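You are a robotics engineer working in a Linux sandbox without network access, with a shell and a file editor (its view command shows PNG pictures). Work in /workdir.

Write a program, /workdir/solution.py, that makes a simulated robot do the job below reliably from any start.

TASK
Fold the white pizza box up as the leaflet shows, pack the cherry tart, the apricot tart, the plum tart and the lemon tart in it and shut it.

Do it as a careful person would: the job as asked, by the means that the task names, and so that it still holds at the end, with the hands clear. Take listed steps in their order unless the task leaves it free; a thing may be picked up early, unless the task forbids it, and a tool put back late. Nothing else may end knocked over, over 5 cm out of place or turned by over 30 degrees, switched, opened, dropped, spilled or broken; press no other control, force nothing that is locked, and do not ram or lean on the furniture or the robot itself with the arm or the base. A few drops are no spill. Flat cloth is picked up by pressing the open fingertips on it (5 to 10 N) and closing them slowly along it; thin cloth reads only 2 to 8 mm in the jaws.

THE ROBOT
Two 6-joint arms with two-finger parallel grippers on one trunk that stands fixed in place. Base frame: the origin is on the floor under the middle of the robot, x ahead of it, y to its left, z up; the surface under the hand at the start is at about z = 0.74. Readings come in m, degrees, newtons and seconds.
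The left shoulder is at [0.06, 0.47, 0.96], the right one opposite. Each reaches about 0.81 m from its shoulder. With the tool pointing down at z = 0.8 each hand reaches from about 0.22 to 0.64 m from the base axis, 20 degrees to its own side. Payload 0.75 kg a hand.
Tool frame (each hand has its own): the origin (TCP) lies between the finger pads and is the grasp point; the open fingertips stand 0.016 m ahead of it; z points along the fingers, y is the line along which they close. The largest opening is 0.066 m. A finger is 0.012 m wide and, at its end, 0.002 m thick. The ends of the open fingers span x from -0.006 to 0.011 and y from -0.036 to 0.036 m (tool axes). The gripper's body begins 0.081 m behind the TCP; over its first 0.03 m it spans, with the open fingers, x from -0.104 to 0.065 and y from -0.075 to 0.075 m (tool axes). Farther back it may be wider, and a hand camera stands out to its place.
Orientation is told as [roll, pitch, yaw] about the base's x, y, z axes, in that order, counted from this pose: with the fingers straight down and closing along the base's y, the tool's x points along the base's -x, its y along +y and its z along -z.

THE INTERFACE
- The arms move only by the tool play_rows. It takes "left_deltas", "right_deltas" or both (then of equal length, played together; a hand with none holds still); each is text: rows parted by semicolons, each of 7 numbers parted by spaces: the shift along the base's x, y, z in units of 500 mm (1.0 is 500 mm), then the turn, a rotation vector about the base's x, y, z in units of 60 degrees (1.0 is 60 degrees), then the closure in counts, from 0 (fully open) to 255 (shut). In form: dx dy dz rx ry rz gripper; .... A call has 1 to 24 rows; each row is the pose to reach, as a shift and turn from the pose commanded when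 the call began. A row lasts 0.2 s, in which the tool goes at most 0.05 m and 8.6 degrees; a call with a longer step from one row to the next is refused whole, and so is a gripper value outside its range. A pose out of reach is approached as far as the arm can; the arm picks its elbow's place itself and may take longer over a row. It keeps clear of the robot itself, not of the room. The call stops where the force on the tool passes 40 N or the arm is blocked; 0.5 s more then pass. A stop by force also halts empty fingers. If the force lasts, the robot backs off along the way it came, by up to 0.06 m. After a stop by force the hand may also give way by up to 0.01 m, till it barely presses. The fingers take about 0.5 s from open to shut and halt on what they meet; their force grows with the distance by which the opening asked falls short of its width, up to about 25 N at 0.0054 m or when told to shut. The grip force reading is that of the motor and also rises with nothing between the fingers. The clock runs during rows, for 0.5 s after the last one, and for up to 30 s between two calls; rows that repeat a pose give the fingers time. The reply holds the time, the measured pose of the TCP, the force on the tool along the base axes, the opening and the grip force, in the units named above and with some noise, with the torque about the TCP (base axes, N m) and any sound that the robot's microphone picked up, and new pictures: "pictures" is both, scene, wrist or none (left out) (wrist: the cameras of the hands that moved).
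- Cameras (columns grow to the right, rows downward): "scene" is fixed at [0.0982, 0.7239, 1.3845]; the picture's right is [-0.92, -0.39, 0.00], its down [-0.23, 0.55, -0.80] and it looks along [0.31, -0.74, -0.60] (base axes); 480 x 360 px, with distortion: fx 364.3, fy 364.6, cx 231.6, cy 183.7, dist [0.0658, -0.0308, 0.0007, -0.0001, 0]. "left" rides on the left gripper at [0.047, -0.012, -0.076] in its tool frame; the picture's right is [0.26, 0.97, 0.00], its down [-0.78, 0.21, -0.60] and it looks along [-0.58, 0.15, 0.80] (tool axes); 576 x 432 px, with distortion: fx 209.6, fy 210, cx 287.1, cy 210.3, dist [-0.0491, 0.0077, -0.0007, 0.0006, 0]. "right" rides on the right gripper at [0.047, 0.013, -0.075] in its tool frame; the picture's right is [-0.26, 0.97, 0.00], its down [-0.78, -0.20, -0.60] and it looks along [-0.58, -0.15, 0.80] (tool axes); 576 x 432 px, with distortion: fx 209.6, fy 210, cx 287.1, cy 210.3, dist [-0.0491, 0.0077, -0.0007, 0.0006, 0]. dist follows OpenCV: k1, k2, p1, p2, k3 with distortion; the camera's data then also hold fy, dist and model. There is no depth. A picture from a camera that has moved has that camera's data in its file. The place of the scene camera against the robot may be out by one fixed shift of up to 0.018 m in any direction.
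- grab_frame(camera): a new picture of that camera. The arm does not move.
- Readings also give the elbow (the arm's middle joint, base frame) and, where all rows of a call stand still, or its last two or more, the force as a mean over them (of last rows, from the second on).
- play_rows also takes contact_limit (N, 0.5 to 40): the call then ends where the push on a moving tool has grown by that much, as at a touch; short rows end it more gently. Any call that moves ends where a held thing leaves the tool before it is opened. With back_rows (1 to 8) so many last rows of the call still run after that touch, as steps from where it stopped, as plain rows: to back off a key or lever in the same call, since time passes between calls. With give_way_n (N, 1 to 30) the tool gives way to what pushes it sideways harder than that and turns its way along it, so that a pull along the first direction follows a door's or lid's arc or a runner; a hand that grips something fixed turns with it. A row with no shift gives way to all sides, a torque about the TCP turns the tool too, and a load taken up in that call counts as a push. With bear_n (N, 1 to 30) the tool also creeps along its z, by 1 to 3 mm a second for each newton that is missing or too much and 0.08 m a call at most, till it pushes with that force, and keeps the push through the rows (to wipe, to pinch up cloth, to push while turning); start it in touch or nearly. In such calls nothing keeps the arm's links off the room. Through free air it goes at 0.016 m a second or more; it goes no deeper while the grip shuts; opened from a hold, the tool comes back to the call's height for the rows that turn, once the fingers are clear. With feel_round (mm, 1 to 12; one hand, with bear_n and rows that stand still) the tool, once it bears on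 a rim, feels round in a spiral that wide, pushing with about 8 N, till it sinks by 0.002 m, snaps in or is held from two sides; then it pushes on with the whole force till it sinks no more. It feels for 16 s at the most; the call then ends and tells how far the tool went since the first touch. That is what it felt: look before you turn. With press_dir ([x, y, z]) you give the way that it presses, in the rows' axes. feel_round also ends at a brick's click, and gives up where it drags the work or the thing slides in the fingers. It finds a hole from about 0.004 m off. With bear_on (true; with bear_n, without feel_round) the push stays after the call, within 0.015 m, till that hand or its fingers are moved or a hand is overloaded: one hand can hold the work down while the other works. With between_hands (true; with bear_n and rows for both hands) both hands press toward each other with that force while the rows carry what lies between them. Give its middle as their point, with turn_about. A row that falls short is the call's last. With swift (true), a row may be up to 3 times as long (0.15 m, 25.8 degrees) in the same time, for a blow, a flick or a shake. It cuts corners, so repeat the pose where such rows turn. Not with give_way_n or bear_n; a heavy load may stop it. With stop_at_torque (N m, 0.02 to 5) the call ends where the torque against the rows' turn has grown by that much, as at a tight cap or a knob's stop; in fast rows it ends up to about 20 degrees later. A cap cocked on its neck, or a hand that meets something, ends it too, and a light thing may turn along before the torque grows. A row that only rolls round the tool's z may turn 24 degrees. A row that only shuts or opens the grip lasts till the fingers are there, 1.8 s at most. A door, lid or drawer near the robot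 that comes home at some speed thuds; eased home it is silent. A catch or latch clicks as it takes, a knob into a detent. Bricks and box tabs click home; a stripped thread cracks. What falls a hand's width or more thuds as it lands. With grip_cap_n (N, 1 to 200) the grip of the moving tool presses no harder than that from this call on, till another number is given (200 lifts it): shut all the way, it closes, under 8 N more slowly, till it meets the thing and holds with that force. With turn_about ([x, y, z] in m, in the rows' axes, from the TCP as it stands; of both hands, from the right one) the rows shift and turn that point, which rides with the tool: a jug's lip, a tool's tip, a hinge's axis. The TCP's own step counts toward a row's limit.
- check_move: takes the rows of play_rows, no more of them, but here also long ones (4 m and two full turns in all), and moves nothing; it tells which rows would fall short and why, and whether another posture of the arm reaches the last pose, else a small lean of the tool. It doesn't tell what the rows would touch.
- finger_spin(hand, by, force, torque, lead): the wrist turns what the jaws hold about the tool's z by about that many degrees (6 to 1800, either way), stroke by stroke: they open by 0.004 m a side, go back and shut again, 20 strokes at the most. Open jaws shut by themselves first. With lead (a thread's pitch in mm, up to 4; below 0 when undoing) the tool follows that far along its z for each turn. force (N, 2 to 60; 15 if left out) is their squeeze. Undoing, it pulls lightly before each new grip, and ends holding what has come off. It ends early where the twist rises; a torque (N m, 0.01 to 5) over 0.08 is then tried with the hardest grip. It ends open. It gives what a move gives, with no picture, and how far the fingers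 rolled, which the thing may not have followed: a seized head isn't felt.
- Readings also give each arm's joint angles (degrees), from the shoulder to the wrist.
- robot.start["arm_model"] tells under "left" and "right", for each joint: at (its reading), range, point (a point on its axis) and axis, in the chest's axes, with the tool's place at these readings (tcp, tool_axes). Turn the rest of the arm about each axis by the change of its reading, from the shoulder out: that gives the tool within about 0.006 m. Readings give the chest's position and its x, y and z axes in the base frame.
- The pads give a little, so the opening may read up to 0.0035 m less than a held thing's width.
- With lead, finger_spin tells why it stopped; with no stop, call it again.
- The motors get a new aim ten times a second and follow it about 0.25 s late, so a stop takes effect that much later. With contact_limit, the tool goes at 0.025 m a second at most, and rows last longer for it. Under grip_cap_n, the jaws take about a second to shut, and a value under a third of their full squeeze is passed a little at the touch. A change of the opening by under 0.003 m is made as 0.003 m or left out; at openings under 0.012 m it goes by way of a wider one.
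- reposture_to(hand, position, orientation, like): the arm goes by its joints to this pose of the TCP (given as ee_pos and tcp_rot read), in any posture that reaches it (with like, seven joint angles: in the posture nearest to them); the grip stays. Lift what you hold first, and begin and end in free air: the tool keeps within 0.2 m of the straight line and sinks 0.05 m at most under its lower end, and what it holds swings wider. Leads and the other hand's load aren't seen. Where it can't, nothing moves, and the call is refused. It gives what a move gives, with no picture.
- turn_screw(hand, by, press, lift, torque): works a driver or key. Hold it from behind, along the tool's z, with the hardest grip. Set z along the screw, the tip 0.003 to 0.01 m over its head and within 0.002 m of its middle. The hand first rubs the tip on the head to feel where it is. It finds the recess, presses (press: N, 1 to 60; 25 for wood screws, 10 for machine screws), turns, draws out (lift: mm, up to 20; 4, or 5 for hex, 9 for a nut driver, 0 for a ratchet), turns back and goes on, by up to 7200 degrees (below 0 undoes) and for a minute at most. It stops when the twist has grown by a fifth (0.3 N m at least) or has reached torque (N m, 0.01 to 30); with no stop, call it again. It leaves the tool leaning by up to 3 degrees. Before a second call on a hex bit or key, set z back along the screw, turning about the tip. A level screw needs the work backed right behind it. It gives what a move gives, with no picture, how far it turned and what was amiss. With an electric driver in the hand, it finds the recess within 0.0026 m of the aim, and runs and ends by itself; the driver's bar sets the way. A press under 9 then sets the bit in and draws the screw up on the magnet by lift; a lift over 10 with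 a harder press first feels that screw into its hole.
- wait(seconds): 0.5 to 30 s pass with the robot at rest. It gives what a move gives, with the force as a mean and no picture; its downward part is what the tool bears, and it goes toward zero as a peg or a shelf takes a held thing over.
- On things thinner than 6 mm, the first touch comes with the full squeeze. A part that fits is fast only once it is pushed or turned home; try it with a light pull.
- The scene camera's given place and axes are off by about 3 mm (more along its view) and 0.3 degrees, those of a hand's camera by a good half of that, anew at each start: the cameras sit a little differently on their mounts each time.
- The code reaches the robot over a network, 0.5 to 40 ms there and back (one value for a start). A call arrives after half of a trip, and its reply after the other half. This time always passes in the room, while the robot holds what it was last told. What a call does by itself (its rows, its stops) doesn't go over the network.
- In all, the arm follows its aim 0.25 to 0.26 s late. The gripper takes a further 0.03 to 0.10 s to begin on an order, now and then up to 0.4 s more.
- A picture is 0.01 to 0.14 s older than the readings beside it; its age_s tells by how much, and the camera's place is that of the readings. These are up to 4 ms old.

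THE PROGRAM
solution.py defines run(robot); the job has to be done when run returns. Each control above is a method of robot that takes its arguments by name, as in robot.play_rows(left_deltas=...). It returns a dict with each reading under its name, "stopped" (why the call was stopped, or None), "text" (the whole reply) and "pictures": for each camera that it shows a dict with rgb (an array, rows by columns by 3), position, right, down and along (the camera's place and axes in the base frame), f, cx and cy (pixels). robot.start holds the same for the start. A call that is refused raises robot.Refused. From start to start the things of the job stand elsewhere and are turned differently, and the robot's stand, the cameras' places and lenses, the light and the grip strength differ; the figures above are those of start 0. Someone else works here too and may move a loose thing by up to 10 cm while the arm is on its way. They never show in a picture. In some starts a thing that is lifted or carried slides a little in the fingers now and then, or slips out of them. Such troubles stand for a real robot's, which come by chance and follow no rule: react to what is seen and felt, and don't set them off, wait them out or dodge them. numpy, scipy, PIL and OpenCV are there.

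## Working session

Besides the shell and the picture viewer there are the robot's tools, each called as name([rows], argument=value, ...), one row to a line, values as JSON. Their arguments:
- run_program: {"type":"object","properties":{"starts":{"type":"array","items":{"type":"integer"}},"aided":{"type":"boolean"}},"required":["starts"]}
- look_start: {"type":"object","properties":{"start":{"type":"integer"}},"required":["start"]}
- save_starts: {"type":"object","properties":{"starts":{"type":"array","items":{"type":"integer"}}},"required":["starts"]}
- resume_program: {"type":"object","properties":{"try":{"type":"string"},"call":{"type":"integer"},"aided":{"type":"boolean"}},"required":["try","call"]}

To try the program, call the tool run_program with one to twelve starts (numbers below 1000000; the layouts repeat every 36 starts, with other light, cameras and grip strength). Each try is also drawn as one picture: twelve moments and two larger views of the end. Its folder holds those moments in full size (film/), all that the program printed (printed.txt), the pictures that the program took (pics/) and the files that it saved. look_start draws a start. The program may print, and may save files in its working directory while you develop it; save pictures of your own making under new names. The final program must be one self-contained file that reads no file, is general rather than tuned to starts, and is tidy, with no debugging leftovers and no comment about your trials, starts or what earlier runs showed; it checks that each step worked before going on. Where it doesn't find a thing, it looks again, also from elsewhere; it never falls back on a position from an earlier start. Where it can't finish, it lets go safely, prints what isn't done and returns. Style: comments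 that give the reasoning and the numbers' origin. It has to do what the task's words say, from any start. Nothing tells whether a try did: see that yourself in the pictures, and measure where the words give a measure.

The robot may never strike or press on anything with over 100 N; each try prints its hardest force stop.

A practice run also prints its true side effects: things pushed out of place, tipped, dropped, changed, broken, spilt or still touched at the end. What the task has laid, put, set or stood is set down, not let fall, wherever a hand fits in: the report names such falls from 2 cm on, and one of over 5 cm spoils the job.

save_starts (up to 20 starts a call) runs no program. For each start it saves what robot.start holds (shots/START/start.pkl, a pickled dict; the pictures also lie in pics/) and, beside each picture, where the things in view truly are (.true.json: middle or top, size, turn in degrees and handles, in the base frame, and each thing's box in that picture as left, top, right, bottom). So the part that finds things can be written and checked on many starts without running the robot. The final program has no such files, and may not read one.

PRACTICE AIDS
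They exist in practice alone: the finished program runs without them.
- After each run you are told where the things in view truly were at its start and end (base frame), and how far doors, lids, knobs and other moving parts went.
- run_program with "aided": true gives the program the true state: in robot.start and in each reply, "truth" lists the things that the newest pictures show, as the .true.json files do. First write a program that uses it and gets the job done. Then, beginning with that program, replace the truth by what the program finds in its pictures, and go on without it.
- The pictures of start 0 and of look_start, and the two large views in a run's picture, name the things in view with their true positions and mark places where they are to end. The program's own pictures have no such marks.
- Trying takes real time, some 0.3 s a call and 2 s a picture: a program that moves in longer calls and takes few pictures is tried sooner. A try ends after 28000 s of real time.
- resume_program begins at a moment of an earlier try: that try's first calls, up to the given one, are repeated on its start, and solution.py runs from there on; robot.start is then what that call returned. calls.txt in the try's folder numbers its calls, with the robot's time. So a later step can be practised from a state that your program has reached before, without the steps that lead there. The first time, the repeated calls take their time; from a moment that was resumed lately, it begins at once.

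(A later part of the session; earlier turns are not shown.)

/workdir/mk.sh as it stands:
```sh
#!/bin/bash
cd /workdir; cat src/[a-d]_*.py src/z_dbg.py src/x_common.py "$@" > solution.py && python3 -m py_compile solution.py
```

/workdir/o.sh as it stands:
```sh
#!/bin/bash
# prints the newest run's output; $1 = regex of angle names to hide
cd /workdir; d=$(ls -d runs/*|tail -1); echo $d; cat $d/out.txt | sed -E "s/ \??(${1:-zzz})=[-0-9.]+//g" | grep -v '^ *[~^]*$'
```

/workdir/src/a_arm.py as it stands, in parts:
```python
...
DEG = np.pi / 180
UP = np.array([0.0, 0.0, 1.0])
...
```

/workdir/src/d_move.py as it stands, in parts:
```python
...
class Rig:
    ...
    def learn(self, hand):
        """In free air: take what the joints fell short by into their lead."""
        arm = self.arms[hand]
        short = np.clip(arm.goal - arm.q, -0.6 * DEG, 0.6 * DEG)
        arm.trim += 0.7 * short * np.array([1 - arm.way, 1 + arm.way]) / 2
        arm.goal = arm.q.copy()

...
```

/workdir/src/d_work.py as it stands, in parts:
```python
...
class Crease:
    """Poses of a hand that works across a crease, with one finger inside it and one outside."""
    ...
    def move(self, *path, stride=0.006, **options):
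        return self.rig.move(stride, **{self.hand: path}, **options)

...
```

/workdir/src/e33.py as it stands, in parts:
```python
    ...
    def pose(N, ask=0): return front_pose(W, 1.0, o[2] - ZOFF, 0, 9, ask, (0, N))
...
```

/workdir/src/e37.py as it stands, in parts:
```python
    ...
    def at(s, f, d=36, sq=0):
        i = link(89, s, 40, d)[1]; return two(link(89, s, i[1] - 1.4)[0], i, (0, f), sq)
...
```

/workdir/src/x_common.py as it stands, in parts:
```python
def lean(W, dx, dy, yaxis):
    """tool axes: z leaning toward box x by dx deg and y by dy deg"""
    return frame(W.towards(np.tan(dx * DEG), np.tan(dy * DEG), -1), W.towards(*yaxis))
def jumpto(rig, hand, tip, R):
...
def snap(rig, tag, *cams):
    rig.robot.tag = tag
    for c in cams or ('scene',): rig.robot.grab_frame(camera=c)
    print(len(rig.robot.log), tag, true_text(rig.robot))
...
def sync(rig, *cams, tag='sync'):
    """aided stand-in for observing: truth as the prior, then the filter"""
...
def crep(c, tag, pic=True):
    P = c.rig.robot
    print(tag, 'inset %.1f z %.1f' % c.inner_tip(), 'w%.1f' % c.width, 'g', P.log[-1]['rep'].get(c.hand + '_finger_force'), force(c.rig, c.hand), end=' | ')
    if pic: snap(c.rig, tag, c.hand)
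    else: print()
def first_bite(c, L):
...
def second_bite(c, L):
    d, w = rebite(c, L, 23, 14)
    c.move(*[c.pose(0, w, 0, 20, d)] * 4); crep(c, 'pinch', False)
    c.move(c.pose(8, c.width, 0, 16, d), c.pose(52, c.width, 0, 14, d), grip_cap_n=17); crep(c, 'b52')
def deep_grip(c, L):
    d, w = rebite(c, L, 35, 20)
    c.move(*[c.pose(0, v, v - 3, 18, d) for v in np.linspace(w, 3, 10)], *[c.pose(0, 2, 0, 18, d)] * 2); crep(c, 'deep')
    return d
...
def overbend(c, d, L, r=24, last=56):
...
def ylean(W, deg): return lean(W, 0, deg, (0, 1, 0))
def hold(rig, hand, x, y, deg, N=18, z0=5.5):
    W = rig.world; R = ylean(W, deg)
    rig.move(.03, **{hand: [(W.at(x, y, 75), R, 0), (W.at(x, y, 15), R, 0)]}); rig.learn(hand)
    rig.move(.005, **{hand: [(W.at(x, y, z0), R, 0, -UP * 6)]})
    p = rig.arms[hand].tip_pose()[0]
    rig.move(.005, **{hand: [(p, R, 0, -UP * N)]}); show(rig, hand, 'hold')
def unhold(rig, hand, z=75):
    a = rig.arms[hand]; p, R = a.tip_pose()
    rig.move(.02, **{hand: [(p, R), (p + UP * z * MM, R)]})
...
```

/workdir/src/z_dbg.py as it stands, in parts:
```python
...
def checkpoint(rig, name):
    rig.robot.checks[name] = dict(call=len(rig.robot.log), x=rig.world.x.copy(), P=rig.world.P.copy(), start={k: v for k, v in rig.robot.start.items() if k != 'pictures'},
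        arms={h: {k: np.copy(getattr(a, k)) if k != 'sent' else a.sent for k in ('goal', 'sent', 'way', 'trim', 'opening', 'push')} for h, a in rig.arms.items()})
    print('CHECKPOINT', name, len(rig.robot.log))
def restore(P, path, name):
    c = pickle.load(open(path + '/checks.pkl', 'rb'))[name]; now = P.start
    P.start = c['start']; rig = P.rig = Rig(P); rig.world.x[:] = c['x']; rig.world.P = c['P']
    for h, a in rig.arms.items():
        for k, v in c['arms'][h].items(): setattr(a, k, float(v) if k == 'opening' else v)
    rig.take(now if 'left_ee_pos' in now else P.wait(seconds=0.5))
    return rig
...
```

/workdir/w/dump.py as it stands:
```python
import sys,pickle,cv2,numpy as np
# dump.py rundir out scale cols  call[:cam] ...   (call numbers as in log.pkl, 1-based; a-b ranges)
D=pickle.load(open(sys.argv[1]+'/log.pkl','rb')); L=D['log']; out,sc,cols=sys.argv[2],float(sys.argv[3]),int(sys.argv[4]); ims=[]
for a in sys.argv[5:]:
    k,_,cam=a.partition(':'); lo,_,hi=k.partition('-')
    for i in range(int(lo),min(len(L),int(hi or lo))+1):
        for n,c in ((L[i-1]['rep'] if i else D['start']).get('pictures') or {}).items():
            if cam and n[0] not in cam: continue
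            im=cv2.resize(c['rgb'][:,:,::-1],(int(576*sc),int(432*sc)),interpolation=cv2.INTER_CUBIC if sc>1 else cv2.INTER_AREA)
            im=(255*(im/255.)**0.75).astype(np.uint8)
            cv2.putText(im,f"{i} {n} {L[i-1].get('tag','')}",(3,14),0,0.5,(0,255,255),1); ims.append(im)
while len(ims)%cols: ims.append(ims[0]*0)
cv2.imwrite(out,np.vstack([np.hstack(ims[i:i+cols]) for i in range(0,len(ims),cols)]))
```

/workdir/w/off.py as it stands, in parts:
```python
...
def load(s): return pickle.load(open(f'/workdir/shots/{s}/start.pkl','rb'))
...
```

```bash
cd /workdir
grep -l "first_bite" src/e*.py; tail -n 22 runs/035_start8/solution.py; cat runs/035_start8/out.txt | cut -c1-220 | sed -E 's/box\(([0-9.]+) ([-0-9.]+) [0-9.]+ /(\1 \2 /' | head -50
```

```text
src/e18.py
src/e19.py
src/e20.py
    """middle of the fingertips on a wall at angle theta, r from the hinge"""
    return c.pose(tilt, 0, ask, press, -r * np.cos(theta * DEG), r * np.sin(theta * DEG) - 1.4)
def overbend(c, d, L, r=24, last=56):
    c.move(c.pose(48, 2, 0, 12, d + 1), stride=.01, grip_cap_n=200); crep(c, 't48')
    c.move(c.pose(-5, 2, 0, 12, d), c.pose(-5, 14, 24, 0, d + 4, 3), wall_pose(c, 72, r, -8, 24), stride=.01); crep(c, 'released')
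    c.move(*[wall_pose(c, 74, r, -8, 0)] * 3); crep(c, 'shallow')
    c.move(*[wall_pose(c, 85 + t, r, t, 0, 8) for t in range(0, 50, 8)], stride=.01); crep(c, 's48')
    for t in range(52, last + 1, 4):
        c.move(wall_pose(c, 85 + t, r, t, 0, 8)); crep(c, f's{t}')
    c.move(*[wall_pose(c, 85 + t, r, t, 0, 8) for t in (45, 30, 15, 0)], wall_pose(c, 78, r, -7, 0, 0), stride=.012)
    c.move(*[wall_pose(c, 78, r, -7, 24)] * 2, wall_pose(c, 82, 75, -7, 24), stride=.015); crep(c, 'done')
def experiment(P):
    rig = restore(P, '/workdir/runs/034_start8', 'deep'); W = rig.world
    c = Crease(rig, 'right', (91.5, -60), (1, 0), -1); c.level = 5.8
    overbend(c, 1.8, 48)
    sync(rig, 'right', 'scene')
    checkpoint(rig, 'far')
    c = Crease(rig, 'right', (-91.5, -20), (-1, 0), 1); c.level = 5.8
    c.move(c.pose(0, 50, 60, rise=80), c.pose(0, 50, 60, rise=25), stride=.03); rig.learn('right'); sync(rig, 'right')
    first_bite(c, 48); second_bite(c, 48); d = deep_grip(c, 48); overbend(c, d, 48)
    sync(rig, 'right', 'scene')
    checkpoint(rig, 'near')
t48 inset 4.7 z 5.5 w2.2 g 31.1 [-0.8  2.3 11.8] | 2 t48 (410.0 -125.0 y-3.0 t0.0) front=0.4 side+=130.5 fe+=-0.3
released inset 3.1 z 31.6 w23.9 g 0.1 [-13.3  -9.3  -0.1] | 4 released (406.0 -126.0 y-3.0 t0.0) side+=68.1 fe+=-0.3
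shallow inset -5.8 z 32.8 w1.9 g 30.8 [1.9 3.  1.4] | 6 shallow (413.0 -126.0 y-2.0 t0.0) side+=80.9 fe+=-0.3
s48 inset 19.7 z 22.5 w1.9 g 30.9 [-2.2  4.1  6.3] | 8 s48 (415.0 -126.0 y-3.0 t0.0) side+=136.8 fe+=-2.5 be+=-2.5
s52 inset 20.6 z 21.4 w1.9 g 30.9 [ 1.2 -0.8  7.7] | 10 s52 (415.0 -126.0 y-2.0 t0.0) side+=139.7 fe+=-6.4 be+=-6.5
s56 inset 21.4 z 20.3 w2.2 g 31.0 [-4.1 -2.3 11. ] | 12 s56 (415.0 -126.0 y-2.0 t0.0) side+=142.0 fe+=-11.4 be+=-11.6
done inset 0.0 z 82.2 w23.9 g 0.1 [-10.2  -7.   -2.5] | 15 done (415.0 -130.0 y-2.0 t0.0) side+=79.6 fe+=-0.9 be+=-1.0
17 sync q0.63 off [-3.3  6.2] yaw-2.7 (415.0 -130.0 y-2.0 t0.0) side+=79.6 fe+=-0.9 be+=-1.0
CHECKPOINT far 17
19 sync q0.69 off [-1.7  5.9] yaw-2.1 (415.0 -130.0 y-2.0 t0.0) ?side+=79.6 ?fe+=-0.9 ?be+=-1.0
pinch inset 1.8 z 5.2 w48.0 g 11.2 [-2.2 -0.9 15.5] | 
a13 inset 2.0 z 5.4 w47.7 g 10.1 [-0.7 -1.8 19.6] | 
a22 inset 0.6 z 5.6 w45.6 g 14.7 [-2.  -1.9 20.9] | 
a52 inset 1.3 z 7.3 w44.3 g 18.5 [ 2.   0.1 21.9] | 27 a52 (417.0 -130.0 y-2.0 t0.0) side+=79.5 ?fe+=-0.9 ?be+=-1.0 side-=54.5
open inset 0.2 z 5.0 w48.4 g 0.0 [-2.9 -2.  21.5] | 30 open (416.0 -130.0 y-2.0 t0.0) ?side+=79.5 ?fe+=-0.9 ?be+=-1.0 side-=22.3
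pinch inset -0.1 z 4.8 w42.2 g 12.3 [ 1.8  3.5 24. ] | 
b52 inset 1.8 z 7.5 w39.7 g 15.1 [-1.9 -4.3 24.5] | 33 b52 (416.0 -129.0 y-2.0 t0.0) side+=79.5 ?fe+=-0.9 ?be+=-1.0 side-=75.6
open inset 0.4 z 5.1 w43.4 g 0.0 [ 4.   8.5 22. ] | 36 open (415.0 -130.0 y-2.0 t0.0) ?side+=79.5 ?fe+=-0.9 ?be+=-1.0 side-=36.5
deep inset -1.1 z 5.0 w2.2 g 18.9 [ 2.1  6.6 23.8] | 38 deep (414.0 -130.0 y-2.0 t0.0) front=0.4 side+=79.3 ?fe+=-0.9 ?be+=-1.0 side-=86.2
t48 inset 2.8 z 5.6 w2.2 g 30.5 [-7.1 -5.1 14.4] | 40 t48 (416.0 -128.0 y-2.0 t0.0) front=0.3 side+=79.3 ?fe+=-0.9 ?be+=-1.0 side-=129.9
released inset 4.0 z 29.0 w23.9 g 0.0 [ 0.  -0.5 -2. ] | 42 released (419.0 -129.0 y-2.0 t0.0) side+=79.3 ?fe+=-0.9 ?be+=-1.0 side-=67.7
shallow inset -2.9 z 30.8 w1.9 g 30.5 [ 1.4  3.7 -0.5] | 44 shallow (416.0 -125.0 y-3.0 t1.0) front=0.3 back=-0.6 side+=79.2 ?fe+=-0.9 ?be+=-1.0 side-=80.4
s48 inset 17.7 z 20.6 w1.9 g 31.5 [6.4 4.  7.7] | 46 s48 (413.0 -126.0 y-2.0 t0.0) side+=79.2 fe+=-0.9 ?be+=-1.0 side-=137.2 fe-=-2.7 be-=-2.7
s52 inset 18.2 z 19.9 w1.9 g 31.0 [-2.5 -2.4  7.7] | 48 s52 (413.0 -126.0 y-2.0 t0.0) side+=79.2 fe+=-0.9 ?be+=-1.0 side-=139.6 fe-=-6.5 be-=-6.6
s56 inset 18.9 z 19.1 w2.2 g 31.2 [-10.2  -8.8   9.4] | 50 s56 (413.0 -126.0 y-2.0 t0.0) side+=79.2 fe+=-0.9 ?be+=-1.0 side-=142.0 fe-=-11.2 be-=-11.4
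done inset 2.6 z 81.3 w23.9 g 0.0 [ 3.4  4.5 -1.7] | 53 done (414.0 -126.0 y-2.0 t0.0) ?side+=79.2 ?fe+=-0.9 ?be+=-1.0 side-=79.6 fe-=-0.9 be-=-1.0
55 sync q0.94 off [-0.8  7.1] yaw-1.8 (414.0 -126.0 y-2.0 t0.0) ?side+=79.2 ?fe+=-0.9 ?be+=-1.0 side-=79.6 fe-=-0.9 be-=-1.0
CHECKPOINT near 55
```

```bash
cd /workdir; cat > src/e44.py <<'E'
def experiment(P):
    rig = restore(P, '/workdir/runs/063_start8', 'off'); W = rig.world
    rig.move(left=[(W.at(0, 150, 120), lean(W, 0, -10, (1, 0, 0)), .05)])
    for s, flip in ((1, 1), (-1, -1)):
        c = Crease(rig, 'left', (s * 86.9, 250), (s, 0), flip); c.level = 5.8
        c.move(c.pose(0, 42, 52, rise=90), c.pose(0, 42, 52, rise=25), stride=.03); rig.learn('left'); sync(rig, 'left')
        first_bite(c, 40); second_bite(c, 40); d = deep_grip(c, 40); checkpoint(rig, 'deep%d' % s); overbend(c, d, 40, r=22)
        sync(rig, 'left', 'scene')
        checkpoint(rig, 'wing%d' % s)
E
./mk.sh src/e44.py
```

```text
(no output)
```

resume_program(try="063_start8", call=360, aided=true)

```text
start 8: the program ran to its end; ended at 523 s after 79 calls; force stops 0; side effects: none; picture: runs/065_start8/film.png
truly, at the start (base frame, m): white pizza box middle [0.41, -0.125, 0.741], turned -2.0 degrees; cherry tart middle [0.361, 0.388, 0.751], turned -47.0 degrees; white pizza box inside top [0.41, -0.123, 0.743], turned -2.0 degrees; apricot tart middle [0.45, -0.415, 0.751], turned 57.0 degrees; plum tart middle [0.538, 0.393, 0.751], turned 169.0 degrees; lemon tart middle [0.56, -0.455, 0.751], turned -56.0 degrees; white pizza box inner wall middle [0.403, -0.3, 0.741], turned to 0.0 degrees (shut 90.0, open 0.0); white pizza box wall top middle [0.404, -0.273, 0.741], turned to -0.0 degrees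 (shut 90.0, open 0.0); white pizza box front wall middle [0.405, -0.246, 0.741], turned to -0.0 degrees (shut 90.0, open 0.0); white pizza box right front ear middle [0.52, -0.252, 0.741], turned to -0.0 degrees (shut 90.0, open 0.0); white pizza box left front ear middle [0.289, -0.243, 0.741], turned to -0.0 degrees (shut 90.0, open 0.0); white pizza box left back ear middle [0.299, -0.001, 0.741], turned to 0.0 degrees (shut 90.0, open 0.0); white pizza box left lid wing middle [0.313, 0.118, 0.741], turned to 0.0 degrees (shut 90.0, open 0.0); white pizza box back wall middle [0.414, -0.004, 0.741], turned to -0.0 degrees (shut 90.0, open 0.0); white pizza box lid middle [0.418, 0.111, 0.741], turned to 0.0 degrees (shut 90.0, open 0.0); white pizza box right side middle [0.525, -0.129, 0.741], turned to 0.0 degrees (shut 90.0, open 0.0)
truly, at the end (base frame, m): white pizza box middle [0.408, -0.051, 0.741], turned -2.0 degrees; cherry tart middle [0.361, 0.388, 0.751], turned -47.0 degrees; white pizza box inside top [0.408, -0.049, 0.743], turned -2.0 degrees; apricot tart middle [0.451, -0.415, 0.751], turned 57.0 degrees; plum tart middle [0.538, 0.393, 0.751], turned 169.0 degrees; lemon tart middle [0.56, -0.455, 0.751], turned -56.0 degrees; white pizza box wall top middle [0.405, -0.144, 0.789], turned to 92.9 degrees (shut 90.0, open 0.0); white pizza box left lid wing middle [0.324, 0.191, 0.76], turned to 80.7 degrees (shut 90.0, open 0.0); white pizza box front wall middle [0.405, -0.148, 0.766], turned to 89.4 degrees (shut 90.0, open 0.0); white pizza box inner wall middle [0.405, -0.141, 0.766], turned to 86.2 degrees (shut 90.0, open 0.0); white pizza box lid middle [0.414, 0.185, 0.741], turned to -0.0 degrees (shut 90.0, open 0.0); white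 pizza box right side middle [0.499, -0.053, 0.766], turned to 89.7 degrees (shut 90.0, open 0.0); white pizza box left side middle [0.316, -0.048, 0.766], turned to 89.8 degrees (shut 90.0, open 0.0); white pizza box left back ear middle [0.345, 0.051, 0.766], turned to 74.5 degrees (shut 90.0, open 0.0); white pizza box lid flap middle [0.417, 0.296, 0.742], turned to 0.9 degrees (shut 90.0, open 0.0); white pizza box back wall middle [0.411, 0.07, 0.741], turned to 0.0 degrees (shut 90.0, open 0.0)
truly, parts that move: white pizza box inner wall turns from 90 (shut) to 0 (open) degrees: 0 at the start, 0 to 106.5 on the way, 86.2 at the end; white pizza box wall top turns from 90 (shut) to 0 (open) degrees: -0 at the start, -0 to 93 on the way, 92.9 at the end; white pizza box front wall turns from 90 (shut) to 0 (open) degrees: -0 at the start, -0 to 89.8 on the way, 89.4 at the end; white pizza box right front ear turns from 90 (shut) to 0 (open) degrees: -0 at the start, -0 to 89.6 on the way, 89.6 at the end; white pizza box left front ear turns from 90 (shut) to 0 (open) degrees: -0 at the start, -0 to 89.6 on the way, 89.6 at the end; white pizza box left back ear turns from 90 (shut) to 0 (open) degrees: 0 at the start, 0 to 74.6 on the way, 74.5 at the end; white pizza box left lid wing turns from 90 (shut) to 0 (open) degrees: 0 at the start, 0 to 145.4 on the way, 80.7 at the end; white pizza box back wall turns from 90 (shut) to 0 (open) degrees: -0 at the start, -1.7 to -0 on the way, 0 at the end
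```

```bash
cd /workdir; ./o.sh 'front|top|inner|side.|be.|fe.'
```

```text
runs/065_start8
3 sync q0.74 off [0.  6.6] yaw-0.3 box(414.0 -56.0 741.0 y0.0 t0.0)
pinch inset 3.1 z 6.0 w42.8 g 11.6 [11.4 -6.6 17.8] | 
a13 inset 3.1 z 6.4 w42.2 g 9.7 [ 4.7 -2.4 18.5] | 
a22 inset 0.5 z 6.8 w37.2 g 13.8 [ 8.8 -4.2 15.6] | 
a28 inset 0.4 z 6.9 w36.9 g 17.4 [-0.6 -0.1 14.3] | 
a52 inset 0.8 z 7.2 w36.0 g 17.0 [-0.4 -0.5 20.6] | 12 a52 box(413.0 -56.0 742.0 y0.0 t0.0) wing+=54.0
open inset 0.3 z 6.2 w40.3 g 0.1 [-14.3   9.2  16.8] | 15 open box(412.0 -53.0 742.0 y0.0 t0.0) flap=0.4 wing+=17.7
pinch inset 0.2 z 6.3 w37.2 g 12.3 [-18.8  11.6  21. ] | 
b52 inset 0.2 z 9.8 w32.2 g 14.5 [-6.5  2.3 20.3] | 18 b52 box(412.0 -53.0 742.0 y0.0 t0.0) flap=0.4 wing+=71.4
open inset 1.0 z 6.2 w37.2 g 0.0 [ 2.9 -3.3 18.4] | 21 open box(413.0 -53.0 742.0 y0.0 t0.0) flap=0.4 wing+=35.2
deep inset -0.6 z 5.8 w2.2 g 19.1 [-6.2  3.3 13.9] | 23 deep box(413.0 -53.0 742.0 y-1.0 t0.0) flap=0.5 wing+=86.5
CHECKPOINT deep1 23
t48 inset 1.6 z 6.0 w2.5 g 30.8 [ 0.1  1.4 13.8] | 25 t48 box(414.0 -53.0 742.0 y0.0 t0.0) flap=0.5 wing+=129.5
released inset 5.9 z 28.3 w23.9 g 0.1 [-2.6  1.  -1.8] | 27 released box(410.0 -52.0 742.0 y0.0 t0.0) back=-0.3 flap=0.5 wing+=67.8
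shallow inset -4.1 z 27.9 w1.9 g 31.0 [-7.7  2.5  1. ] | 29 shallow box(413.0 -51.0 741.0 y-1.0 t0.0) flap=0.5 wing+=81.0
s48 inset 17.1 z 19.1 w1.9 g 31.0 [-0.1 -1.5  6.8] | 31 s48 box(413.0 -51.0 742.0 y-1.0 t0.0) flap=0.5 wing+=137.9
s52 inset 17.5 z 17.6 w1.9 g 31.1 [ 0.8 -2.7  5.3] | 33 s52 box(412.0 -52.0 742.0 y-1.0 t0.0) flap=0.5 wing+=141.9
s56 inset 18.8 z 16.4 w1.9 g 31.2 [-5.   6.1  9.2] | 35 s56 box(412.0 -52.0 742.0 y-1.0 t0.0) flap=0.5 wing+=146.3
done inset 1.1 z 80.3 w23.9 g 0.1 [11.4 -5.4  0.2] | 38 done box(412.0 -51.0 741.0 y-1.0 t0.0) flap=0.5 wing+=80.8
40 sync q0.68 off [-0.4  5.2] yaw-0.8 box(412.0 -51.0 741.0 y-1.0 t0.0) flap=0.5 wing+=80.8
CHECKPOINT wing1 40
42 sync q0.74 off [-0.7  6.7] yaw-0.9 box(412.0 -51.0 741.0 y-1.0 t0.0) flap=0.5 ?wing+=80.8 wing-=0.5
pinch inset 5.7 z 5.4 w45.3 g 12.5 [-1.7 -0.6 23.2] | 
a13 inset 5.2 z 5.8 w44.3 g 9.6 [-2.9 -0.2 19.4] | 
a22 inset -1.3 z 6.3 w37.5 g 14.2 [-6.2  2.8 20. ] | 
a28 inset -1.5 z 6.6 w37.2 g 18.0 [-9.9  3.6 18.7] | 
a52 inset -0.6 z 7.6 w36.6 g 18.4 [-1.3 -0.8 18.4] | 51 a52 box(412.0 -51.0 742.0 y-1.0 t0.0) flap=0.5 ?wing+=80.8 wing-=55.4
open inset 0.6 z 5.3 w43.4 g 0.0 [ 3.4 -2.5 20.2] | 54 open box(412.0 -52.0 742.0 y-1.0 t0.0) flap=0.5 ?wing+=80.8 wing-=24.2
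pinch inset -0.2 z 5.3 w35.3 g 11.7 [ 3.1 -2.9 18.6] | 
b52 inset -0.3 z 10.5 w29.8 g 14.6 [-7.   4.  19.4] | 57 b52 box(412.0 -52.0 742.0 y-1.0 t0.0) flap=0.5 ?wing+=80.8 wing-=79.5
open inset 0.7 z 5.5 w36.9 g 0.1 [ 2.7 -2.3 22.5] | 60 open box(412.0 -51.0 742.0 y-1.0 t0.0) flap=0.9 ?wing+=80.8 wing-=39.2
deep inset -1.2 z 5.6 w2.2 g 18.2 [-5.3  1.8 19. ] | 62 deep box(410.0 -51.0 742.0 y-1.0 t0.0) flap=0.9 ?wing+=80.8 wing-=86.4
CHECKPOINT deep-1 62
t48 inset -0.6 z 5.9 w2.2 g 31.2 [-8.6  2.9 14.5] | 64 t48 box(410.0 -51.0 742.0 y-1.0 t0.0) flap=0.9 ?wing+=80.8 wing-=130.3
released inset 6.3 z 25.9 w23.9 g 0.1 [ 6.3 -4.3 -1.6] | 66 released box(413.0 -52.0 742.0 y-1.0 t0.0) flap=0.9 ?wing+=80.8 wing-=68.1
shallow inset -3.5 z 25.5 w1.9 g 31.0 [ 2.4 -2.4  0.9] | 68 shallow box(410.0 -52.0 741.0 y-1.0 t0.0) flap=0.9 ?wing+=80.8 wing-=80.9
s48 inset 14.8 z 18.5 w1.9 g 31.0 [-8.9  3.3  7.6] | 70 s48 box(407.0 -52.0 742.0 y-1.0 t0.0) flap=0.9 wing+=80.6 wing-=137.6
s52 inset 15.4 z 17.3 w1.9 g 31.0 [-13.7   4.    7.2] | 72 s52 box(407.0 -52.0 742.0 y-1.0 t0.0) flap=0.9 wing+=80.6 wing-=141.7
s56 inset 17.6 z 16.5 w1.9 g 31.3 [-14.9   5.    7.3] | 74 s56 box(406.0 -52.0 742.0 y-2.0 t0.0) flap=0.9 wing+=80.6 wing-=145.4
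done inset 0.5 z 78.7 w23.9 g 0.1 [-1.7  0.8 -4.4] | 77 done box(408.0 -51.0 741.0 y-2.0 t0.0) flap=0.9 ?wing+=80.6 wing-=80.7
79 sync q0.65 off [-0.8  5.7] yaw-1.6 box(408.0 -51.0 741.0 y-2.0 t0.0) flap=0.9 ?wing+=80.6 wing-=80.7
CHECKPOINT wing-1 79
```

```bash
cd /workdir
cat > src/e45.py <<'E'
def experiment(P):
    rig = restore(P, '/workdir/runs/065_start8', 'wing-1'); W = rig.world
    c = Crease(rig, 'left', (0, 327.4), (0, 1), 1); c.level = 5.8
    c.move(c.pose(0, 42, 52, rise=90), c.pose(0, 42, 52, rise=25), stride=.03); rig.learn('left'); sync(rig, 'left')
    first_bite(c, 40); second_bite(c, 40); d = deep_grip(c, 40)
    c.move(c.pose(48, 2, 0, 12, d + 1), stride=.01, grip_cap_n=200); crep(c, 't48')
    c.move(c.pose(0, 2, 0, 8, d), stride=.01)
    jumpto(rig, 'right', W.at(0, 20, 100), ylean(W, 25)); hold(rig, 'right', 0, 50, 25, 14)
    checkpoint(rig, 'flap')
    def up(b, ask=0): return (W.at(0, 96.6 + 229 * np.cos(b * DEG), 5.5 + 229 * np.sin(b * DEG)), ylean(W, 0), ask)
    for a, b in ((5, 30), (35, 70)):
        rig.move(.02, left=[up(v) for v in np.arange(a, b + 1, 5)]); snap(rig, 'lift', 'left', 'scene')
    rig.move(.02, left=[up(v) for v in np.arange(65, 34, -5)])
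    p = up(35, .03); rig.move(.02, left=[p, p, (p[0] + UP * .08,) + p[1:]]); snap(rig, 'free', 'left', 'scene')
    unhold(rig, 'right', 90)
    checkpoint(rig, 'lifted')
    R = ylean(W, 30)
    rig.move(.03, right=[(W.at(0, -125, 90), R, 0), (W.at(0, -115, 22), R, 0), (W.at(0, -101, 22), R, 0)])
    def one(b): return (W.at(0, 96.6 + 200 * np.cos(b * DEG) + 3 * np.sin(b * DEG), 4 + 200 * np.sin(b * DEG)), ylean(W, -np.interp(b, [60, 90], [55, 35])), 0)
    def two(f): return (W.at(0, 96.6 - 150 * np.cos(f * DEG) + 3 * np.sin(f * DEG), 52 + 150 * np.sin(f * DEG) + 3 * np.cos(f * DEG)), ylean(W, -35), 0)
    rig.move(.03, left=[(W.at(0, 340, 220), ylean(W, -45), 0), (W.at(0, 345, 115), ylean(W, -55), 0), one(28)]); snap(rig, 'behind', 'scene')
    rig.move(.02, left=[one(b) for b in range(35, 91, 5)]); snap(rig, 'up', 'scene', 'right')
    checkpoint(rig, 'up')
    last = 90
    for f in (70, 60, 56, 52, 48, 42, 35, 25):
        rig.move(.01, left=[two(v) for v in np.linspace(last, f, 4)[1:]]); last = f; snap(rig, 'f%d' % f, 'left', 'right', 'scene')
        if f == 60: checkpoint(rig, 'f60')
    checkpoint(rig, 'f25')
E
./mk.sh src/e45.py
```

```text
(no output)
```

resume_program(try="065_start8", call=439, aided=true)

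```text
start 8: the program ran to its end; ended at 613 s after 78 calls; force stops 0; side effects: none; picture: runs/066_start8/film.png
truly, at the start (base frame, m): white pizza box middle [0.41, -0.125, 0.741], turned -2.0 degrees; cherry tart middle [0.361, 0.388, 0.751], turned -47.0 degrees; white pizza box inside top [0.41, -0.123, 0.743], turned -2.0 degrees; apricot tart middle [0.45, -0.415, 0.751], turned 57.0 degrees; plum tart middle [0.538, 0.393, 0.751], turned 169.0 degrees; lemon tart middle [0.56, -0.455, 0.751], turned -56.0 degrees; white pizza box inner wall middle [0.403, -0.3, 0.741], turned to 0.0 degrees (shut 90.0, open 0.0); white pizza box wall top middle [0.404, -0.273, 0.741], turned to -0.0 degrees (shut 90.0, open 0.0); white pizza box front wall middle [0.405, -0.246, 0.741], turned to -0.0 degrees (shut 90.0, open 0.0); white pizza box right front ear middle [0.52, -0.252, 0.741], turned to -0.0 degrees (shut 90.0, open 0.0); white pizza box left front ear middle [0.289, -0.243, 0.741], turned to -0.0 degrees (shut 90.0, open 0.0); white pizza box left back ear middle [0.299, -0.001, 0.741], turned to 0.0 degrees (shut 90.0, open 0.0); white pizza box left lid wing middle [0.313, 0.118, 0.741], turned to 0.0 degrees (shut 90.0, open 0.0); white pizza box back wall middle [0.414, -0.004, 0.741], turned to -0.0 degrees (shut 90.0, open 0.0); white pizza box lid middle [0.418, 0.111, 0.741], turned to 0.0 degrees (shut 90.0, open 0.0); white pizza box right side middle [0.525, -0.129, 0.741], turned to 0.0 degrees (shut 90.0, open 0.0)
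truly, at the end (base frame, m): white pizza box middle [0.405, -0.05, 0.742], turned -2.0 degrees; cherry tart middle [0.429, 0.366, 0.751], turned -50.0 degrees; white pizza box inside top [0.405, -0.048, 0.743], turned -2.0 degrees; plum tart middle [0.538, 0.393, 0.751], turned 169.0 degrees; white pizza box front wall middle [0.401, -0.147, 0.766], turned to 89.4 degrees (shut 90.0, open 0.0); white pizza box wall top middle [0.402, -0.143, 0.79], turned to 87.5 degrees (shut 90.0, open 0.0); white pizza box inner wall middle [0.402, -0.139, 0.766], turned to 91.7 degrees (shut 90.0, open 0.0); white pizza box left front ear middle [0.339, -0.141, 0.766], turned to 89.6 degrees (shut 90.0, open 0.0); white pizza box right side middle [0.497, -0.053, 0.766], turned to 89.0 degrees (shut 90.0, open 0.0); white pizza box left side middle [0.313, -0.047, 0.766], turned to 89.0 degrees (shut 90.0, open 0.0); white pizza box right back ear middle [0.474, 0.049, 0.766], turned to 73.6 degrees (shut 90.0, open 0.0); white pizza box left back ear middle [0.342, 0.053, 0.766], turned to 75.2 degrees (shut 90.0, open 0.0); white pizza box back wall middle [0.409, 0.071, 0.742], turned to -0.4 degrees (shut 90.0, open 0.0); white pizza box lid middle [0.413, 0.18, 0.774], turned to 21.3 degrees (shut 90.0, open 0.0); white pizza box right lid wing middle [0.503, 0.174, 0.793], turned to 80.5 degrees (shut 90.0, open 0.0); white pizza box left lid wing middle [0.322, 0.18, 0.793], turned to 80.5 degrees (shut 90.0, open 0.0)
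truly, parts that move: white pizza box inner wall turns from 90 (shut) to 0 (open) degrees: 0 at the start, 0 to 91.7 on the way, 91.7 at the end; white pizza box wall top turns from 90 (shut) to 0 (open) degrees: -0 at the start, -0 to 93 on the way, 87.5 at the end; white pizza box front wall turns from 90 (shut) to 0 (open) degrees: -0 at the start, -0 to 89.4 on the way, 89.4 at the end; white pizza box right front ear turns from 90 (shut) to 0 (open) degrees: -0 at the start, -0 to -0 on the way, -0 at the end; white pizza box left front ear turns from 90 (shut) to 0 (open) degrees: -0 at the start, -0 to 89.6 on the way, 89.6 at the end; white pizza box left back ear turns from 90 (shut) to 0 (open) degrees: 0 at the start, 0 to 75.3 on the way, 75.2 at the end; white pizza box left lid wing turns from 90 (shut) to 0 (open) degrees: 0 at the start, 0 to 145.4 on the way, 80.5 at the end; white pizza box back wall turns from 90 (shut) to 0 (open) degrees: -0 at the start, -0.4 to 14.5 on the way, -0.4 at the end
```

```bash
cd /workdir; ./o.sh 'front|top|inner|fe.'
```

```text
runs/066_start8
2 sync q0.82 off [-1.4  6.1] yaw-1.5 box(408.0 -51.0 741.0 y-2.0 t0.0) flap=0.9 side+=89.7 be+=72.8 wing+=80.6 side-=89.8 ?be-=74.5 wing-=80.7
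pinch inset 2.9 z 5.4 w42.2 g 11.2 [ 2.  -0.7 19.8] | 
a13 inset 2.7 z 5.7 w41.5 g 11.7 [-0.6  0.2 20.8] | 
a22 inset -1.3 z 5.9 w37.2 g 15.0 [-2.6  3.3 18.6] | 
a28 inset -1.3 z 6.2 w36.9 g 18.5 [-3.5  2.1 15.3] | 
a52 inset -0.6 z 7.2 w36.3 g 16.4 [-9.8  8.  17.8] | 11 a52 box(408.0 -51.0 742.0 y-2.0 t0.0) flap=56.0 side+=89.7 ?be+=72.8 wing+=80.6 side-=89.7 ?be-=74.5 wing-=80.6
open inset -2.2 z 5.8 w40.6 g 0.0 [-0.8  1.8 18.1] | 14 open box(408.0 -50.0 742.0 y-2.0 t0.0) flap=17.0 side+=89.7 be+=72.8 wing+=80.6 side-=89.7 ?be-=74.5 wing-=80.6
pinch inset -2.9 z 5.6 w36.3 g 12.1 [ 0.5  1.1 18.1] | 
b52 inset -2.8 z 11.2 w31.0 g 13.0 [-8.2  4.8 20.8] | 17 b52 box(408.0 -49.0 742.0 y-1.0 t0.0) flap=71.2 side+=89.7 ?be+=72.8 wing+=80.5 side-=89.7 ?be-=74.5 wing-=80.6
open inset -2.3 z 5.3 w38.1 g 0.1 [ 1.6 -1.3 16. ] | 20 open box(408.0 -47.0 742.0 y-1.0 t0.0) flap=34.7 side+=89.7 ?be+=72.8 wing+=80.5 side-=89.7 ?be-=74.5 wing-=80.6
deep inset -4.4 z 5.4 w2.2 g 19.2 [-7.1  4.8 15.3] | 22 deep box(408.0 -45.0 742.0 y-1.0 t0.0) flap=87.4 side+=89.7 ?be+=72.8 wing+=80.5 side-=89.7 ?be-=74.5 wing-=80.6
t48 inset -3.0 z 5.9 w2.2 g 30.8 [-8.1 10.8 12.3] | 24 t48 box(409.0 -46.0 742.0 y-1.0 t0.0) flap=129.6 side+=89.6 ?be+=72.8 wing+=80.5 side-=89.7 ?be-=74.5 wing-=80.6
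29 hold r tip [ 0.3 51.1  6.7] lag [-0.   0.3 -0.1] F [10.7 12.  12.5] w0.0 q [50. 50. 75. 21. 37. 32.]
CHECKPOINT flap 29
32 lift box(406.0 -47.0 741.0 y-2.0 t0.0) back=10.3 lid=24.4 flap=55.9 side+=89.4 be+=72.9 wing+=80.5 side-=89.6 be-=74.4 wing-=80.6
35 lift box(406.0 -45.0 746.0 y-2.0 t2.0) back=14.5 lid=64.1 flap=10.5 side+=88.7 be+=74.1 wing+=80.5 side-=88.9 be-=75.1 ?wing-=80.6
39 free box(405.0 -46.0 741.0 y-2.0 t0.0) lid=22.5 flap=47.8 side+=89.0 be+=73.6 ?wing+=80.5 side-=89.0 be-=75.3 ?wing-=80.6
CHECKPOINT lifted 40
43 behind box(405.0 -50.0 742.0 y-2.0 t0.0) back=-0.4 lid=21.3 flap=49.2 side+=89.0 ?be+=73.6 wing+=80.5 side-=89.0 ?be-=75.3 wing-=80.5
46 up box(405.0 -50.0 742.0 y-2.0 t0.0) back=-0.4 lid=21.3 flap=49.2 side+=89.0 be+=73.6 wing+=80.5 side-=89.0 be-=75.2 wing-=80.5
CHECKPOINT up 46
50 f70 box(405.0 -50.0 742.0 y-2.0 t0.0) back=-0.4 lid=21.3 ?flap=49.2 side+=89.0 be+=73.6 wing+=80.5 side-=89.0 be-=75.2 ?wing-=80.5
54 f60 box(405.0 -50.0 742.0 y-2.0 t0.0) back=-0.4 lid=21.3 ?flap=49.2 side+=89.0 be+=73.6 wing+=80.5 side-=89.0 be-=75.2 ?wing-=80.5
CHECKPOINT f60 54
58 f56 box(405.0 -50.0 742.0 y-2.0 t0.0) back=-0.4 lid=21.3 ?flap=49.2 side+=89.0 be+=73.6 wing+=80.5 side-=89.0 be-=75.2 ?wing-=80.5
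62 f52 box(405.0 -50.0 742.0 y-2.0 t0.0) back=-0.4 lid=21.3 ?flap=49.2 side+=89.0 be+=73.6 wing+=80.5 side-=89.0 be-=75.2 ?wing-=80.5
66 f48 box(405.0 -50.0 742.0 y-2.0 t0.0) back=-0.4 lid=21.3 ?flap=49.2 side+=89.0 be+=73.6 wing+=80.5 side-=89.0 be-=75.2 ?wing-=80.5
70 f42 box(405.0 -50.0 742.0 y-2.0 t0.0) back=-0.4 lid=21.3 ?flap=49.2 side+=89.0 be+=73.6 wing+=80.5 side-=89.0 be-=75.2 ?wing-=80.5
74 f35 box(405.0 -50.0 742.0 y-2.0 t0.0) back=-0.4 lid=21.3 ?flap=49.2 side+=89.0 be+=73.6 wing+=80.5 side-=89.0 be-=75.2 ?wing-=80.5
78 f25 box(405.0 -50.0 742.0 y-2.0 t0.0) back=-0.4 lid=21.3 ?flap=49.2 side+=89.0 be+=73.6 wing+=80.5 side-=89.0 be-=75.2 wing-=80.5
CHECKPOINT f25 78
```

```bash
cd /workdir; python3 w/dump.py runs/066_start8 w/a.png 1.0 3 32:s 35:s 39:s 43:s 45:s 46:r; python3 - <<'E'
import pickle,numpy as np
L=pickle.load(open('/workdir/runs/066_start8/log.pkl','rb'))['log']
for i,e in enumerate(L[:47]):
    r=e['rep']; t=[t['centre'] for t in r.get('truth',[]) if t['name']=='cherry tart']
    if i>28: print(i+1,e['name'],r.get('left_ee_pos'),r.get('left_joint angles'),t)
E
```

```text
30 play_rows [0.418, 0.2508, 0.874] [29.3, 21.2, 0.0, 97.7, 5.1, 63.3, 31.4] [[0.429, 0.366, 0.751]]
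31 grab_frame None None [[0.429, 0.366, 0.751]]
32 grab_frame None None [[0.429, 0.366, 0.751]]
33 play_rows [0.4141, 0.1318, 0.9647] [41.7, 30.1, 0.0, 64.9, 5.0, 88.3, 43.7] [[0.429, 0.366, 0.751]]
34 grab_frame None None [[0.429, 0.366, 0.751]]
35 grab_frame None None [[0.429, 0.366, 0.751]]
36 play_rows [0.4165, 0.2369, 0.8896] [30.8, 21.1, 0.0, 94.6, 5.5, 66.9, 32.5] [[0.429, 0.366, 0.751]]
37 play_rows [0.4173, 0.2391, 0.9721] [30.5, 15.6, 0.0, 86.3, 5.2, 80.0, 32.6] [[0.429, 0.366, 0.751]]
38 grab_frame None None [[0.429, 0.366, 0.751]]
39 grab_frame None None [[0.429, 0.366, 0.751]]
40 play_rows [0.4175, 0.2391, 0.9724] [30.5, 15.6, 0.0, 86.3, 5.2, 80.0, 32.6] [[0.429, 0.366, 0.751]]
41 play_rows [0.4175, 0.239, 0.9726] [30.5, 15.5, 0.0, 86.3, 5.2, 80.0, 32.6] [[0.429, 0.366, 0.751]]
42 play_rows [0.4405, 0.2441, 0.8603] [8.3, 27.8, 0.0, 114.1, 77.3, 60.3, -42.1] [[0.429, 0.366, 0.751]]
43 grab_frame None None [[0.429, 0.366, 0.751]]
44 play_rows [0.4225, 0.0657, 0.9631] [36.9, 24.7, 0.0, 82.4, 39.3, 56.9, 23.6] [[0.429, 0.366, 0.751]]
45 grab_frame None None [[0.429, 0.366, 0.751]]
46 grab_frame None None [[0.429, 0.366, 0.751]]
47 play_rows [0.4204, 0.0152, 0.9517] [41.6, 31.9, 0.0, 72.6, 36.8, 56.9, 30.2] [[0.429, 0.366, 0.751]]
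```

View /workdir/w/a.png

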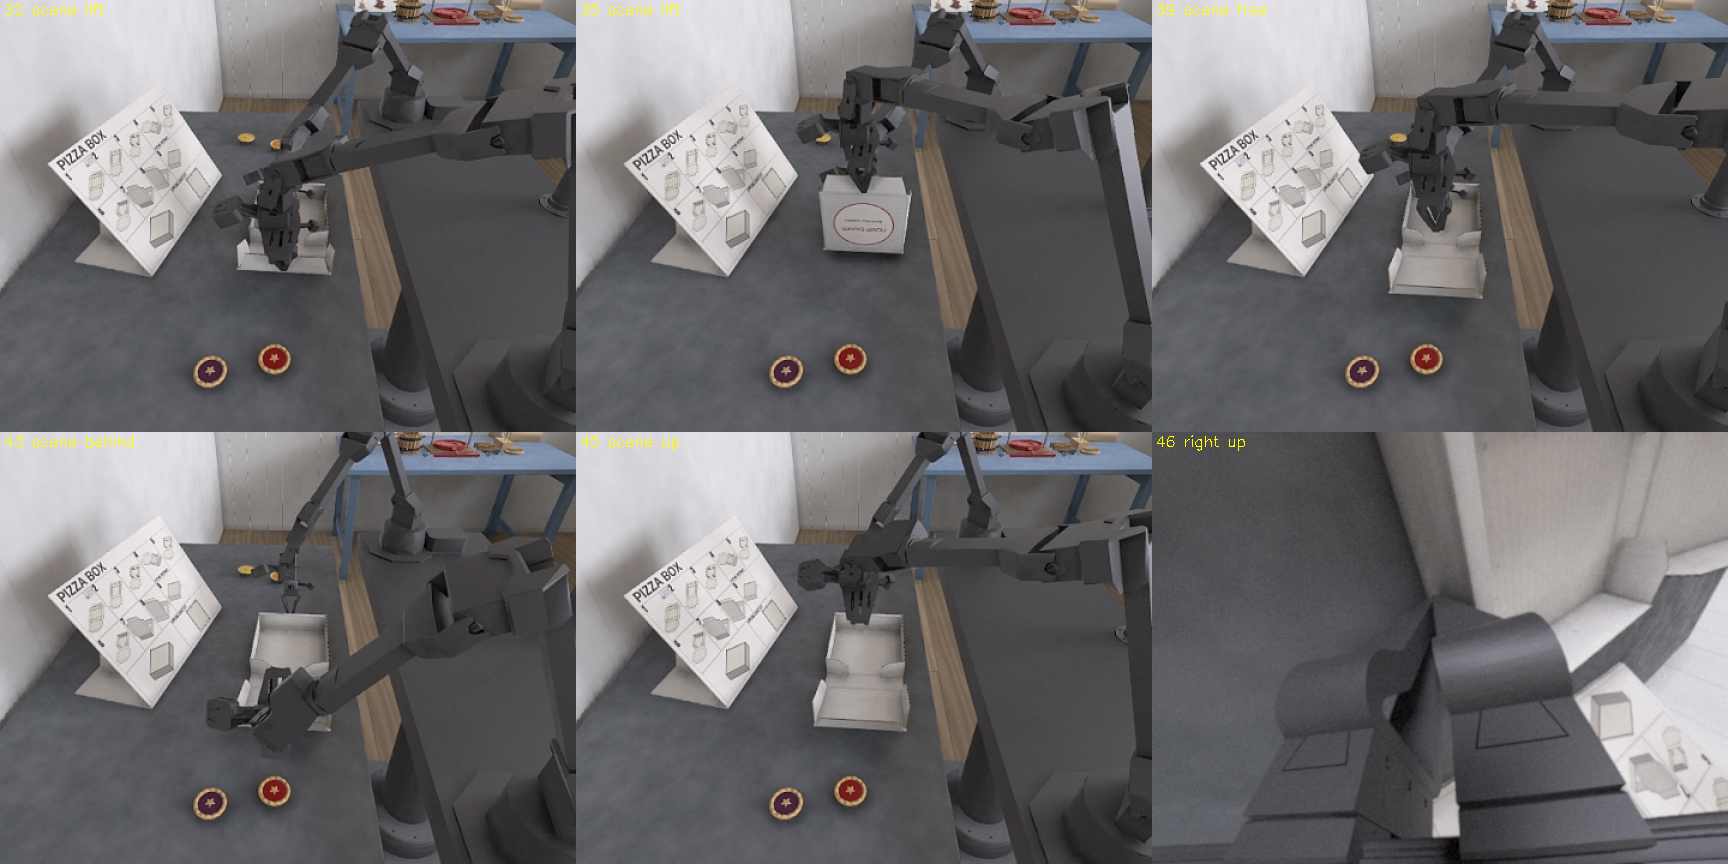

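```bash
cd /workdir; python3 - <<'E'
import pickle,numpy as np
for d in ('065','066'):
  D=pickle.load(open(f'/workdir/runs/{d}_start8/log.pkl','rb')); L=D['log']; last=None
  for i,e in enumerate([{'rep':D['start'],'name':'start'}]+L):
    r=e['rep']; t=[t['centre'] for t in r.get('truth') or [] if t['name']=='cherry tart']
    if t and t!=last: print(d,i,e['name'],r.get('left_ee_pos'),t); last=t
E
```

```text
065 0 start [0.4002, -0.0024, 0.8652] [[0.361, 0.388, 0.751]]
066 0 start [0.3151, 0.2079, 0.8304] [[0.361, 0.388, 0.751]]
066 12 play_rows [0.4144, 0.2992, 0.7656] [[0.429, 0.366, 0.751]]
```

```bash
cd /workdir
cat > src/e46.py <<'E'
def experiment(P):
    rig = restore(P, '/workdir/runs/065_start8', 'wing-1'); W = rig.world
    jumpto(rig, 'right', W.at(0, -20, 100), ylean(W, 25)); hold(rig, 'right', 0, -30, 25, 14)
    R = ylean(W, -25); jumpto(rig, 'left', W.at(0, 130, 110), R); sync(rig, 'left', 'right')
    for s, lasts in ((-1, (140, 147, 154)), (1, (154,))):
        def path(angles): return [(W.at(s * (91.5 - 38 * np.sin(t * DEG)), 93.2 + 38 * np.cos(t * DEG), 25), R, 0) for t in angles]
        p = path([40])[0]
        rig.move(.03, left=[(p[0] + UP * .07, R, 0), p])
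        for last in lasts:
            rig.move(.012, left=path(np.linspace(50, last, 10))); snap(rig, 'swept%d' % last, 'left', 'right')
            rig.move(.02, left=path(np.linspace(last, 45, 7))); snap(rig, 'rest', 'left', 'right')
        rig.move(.03, left=[(p[0] + UP * .07, R, 0)])
    checkpoint(rig, 'ears')
E
./mk.sh src/e46.py
```

```text
(no output)
```

resume_program(try="065_start8", call=439, aided=true)

```text
start 8: the program ran to its end; ended at 560 s after 35 calls; force stops 0; side effects: tart box is still touched; picture: runs/067_start8/film.png
truly, at the start (base frame, m): white pizza box middle [0.41, -0.125, 0.741], turned -2.0 degrees; cherry tart middle [0.361, 0.388, 0.751], turned -47.0 degrees; white pizza box inside top [0.41, -0.123, 0.743], turned -2.0 degrees; apricot tart middle [0.45, -0.415, 0.751], turned 57.0 degrees; plum tart middle [0.538, 0.393, 0.751], turned 169.0 degrees; lemon tart middle [0.56, -0.455, 0.751], turned -56.0 degrees; white pizza box inner wall middle [0.403, -0.3, 0.741], turned to 0.0 degrees (shut 90.0, open 0.0); white pizza box wall top middle [0.404, -0.273, 0.741], turned to -0.0 degrees (shut 90.0, open 0.0); white pizza box front wall middle [0.405, -0.246, 0.741], turned to -0.0 degrees (shut 90.0, open 0.0); white pizza box right front ear middle [0.52, -0.252, 0.741], turned to -0.0 degrees (shut 90.0, open 0.0); white pizza box left front ear middle [0.289, -0.243, 0.741], turned to -0.0 degrees (shut 90.0, open 0.0); white pizza box left back ear middle [0.299, -0.001, 0.741], turned to 0.0 degrees (shut 90.0, open 0.0); white pizza box left lid wing middle [0.313, 0.118, 0.741], turned to 0.0 degrees (shut 90.0, open 0.0); white pizza box back wall middle [0.414, -0.004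, 0.741], turned to -0.0 degrees (shut 90.0, open 0.0); white pizza box lid middle [0.418, 0.111, 0.741], turned to 0.0 degrees (shut 90.0, open 0.0); white pizza box right side middle [0.525, -0.129, 0.741], turned to 0.0 degrees (shut 90.0, open 0.0)
truly, at the end (base frame, m): white pizza box middle [0.411, -0.049, 0.741], turned -2.0 degrees; cherry tart middle [0.361, 0.388, 0.751], turned -47.0 degrees; white pizza box inside top [0.411, -0.047, 0.743], turned -2.0 degrees; plum tart middle [0.538, 0.393, 0.751], turned 169.0 degrees; lemon tart middle [0.56, -0.455, 0.751], turned -56.0 degrees; white pizza box inner wall middle [0.407, -0.139, 0.766], turned to 86.4 degrees (shut 90.0, open 0.0); white pizza box front wall middle [0.407, -0.146, 0.766], turned to 89.4 degrees (shut 90.0, open 0.0); white pizza box wall top middle [0.407, -0.143, 0.789], turned to 92.8 degrees (shut 90.0, open 0.0); white pizza box right front ear middle [0.469, -0.145, 0.766], turned to 89.6 degrees (shut 90.0, open 0.0); white pizza box right back ear middle [0.479, 0.041, 0.766], turned to 90.2 degrees (shut 90.0, open 0.0); white pizza box right side middle [0.502, -0.053, 0.766], turned to 89.4 degrees (shut 90.0, open 0.0); white pizza box left side middle [0.319, -0.045, 0.766], turned to 89.7 degrees (shut 90.0, open 0.0); white pizza box back wall middle [0.416, 0.072, 0.741], turned to 0.0 degrees (shut 90.0, open 0.0); white pizza box right lid wing middle [0.511, 0.186, 0.76], turned to 80.5 degrees (shut 90.0, open 0.0); white pizza box left back ear middle [0.35, 0.045, 0.766], turned to 93.7 degrees (shut 90.0, open 0.0); white pizza box lid middle [0.421, 0.187, 0.741], turned to -0.0 degrees (shut 90.0, open 0.0)
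truly, parts that move: white pizza box inner wall turns from 90 (shut) to 0 (open) degrees: 0 at the start, 0 to 86.4 on the way, 86.4 at the end; white pizza box wall top turns from 90 (shut) to 0 (open) degrees: -0 at the start, -0 to 92.9 on the way, 92.8 at the end; white pizza box front wall turns from 90 (shut) to 0 (open) degrees: -0 at the start, -0 to 89.4 on the way, 89.4 at the end; white pizza box right front ear turns from 90 (shut) to 0 (open) degrees: -0 at the start, -0 to 89.6 on the way, 89.6 at the end; white pizza box left front ear turns from 90 (shut) to 0 (open) degrees: -0 at the start, -0 to 89.6 on the way, 89.6 at the end; white pizza box left back ear turns from 90 (shut) to 0 (open) degrees: 0 at the start, 0 to 169.7 on the way, 93.7 at the end; white pizza box left lid wing turns from 90 (shut) to 0 (open) degrees: 0 at the start, 0 to 80.7 on the way, 80.6 at the end; white pizza box back wall turns from 90 (shut) to 0 (open) degrees: -0 at the start, -0 to -0 on the way, 0 at the end
```

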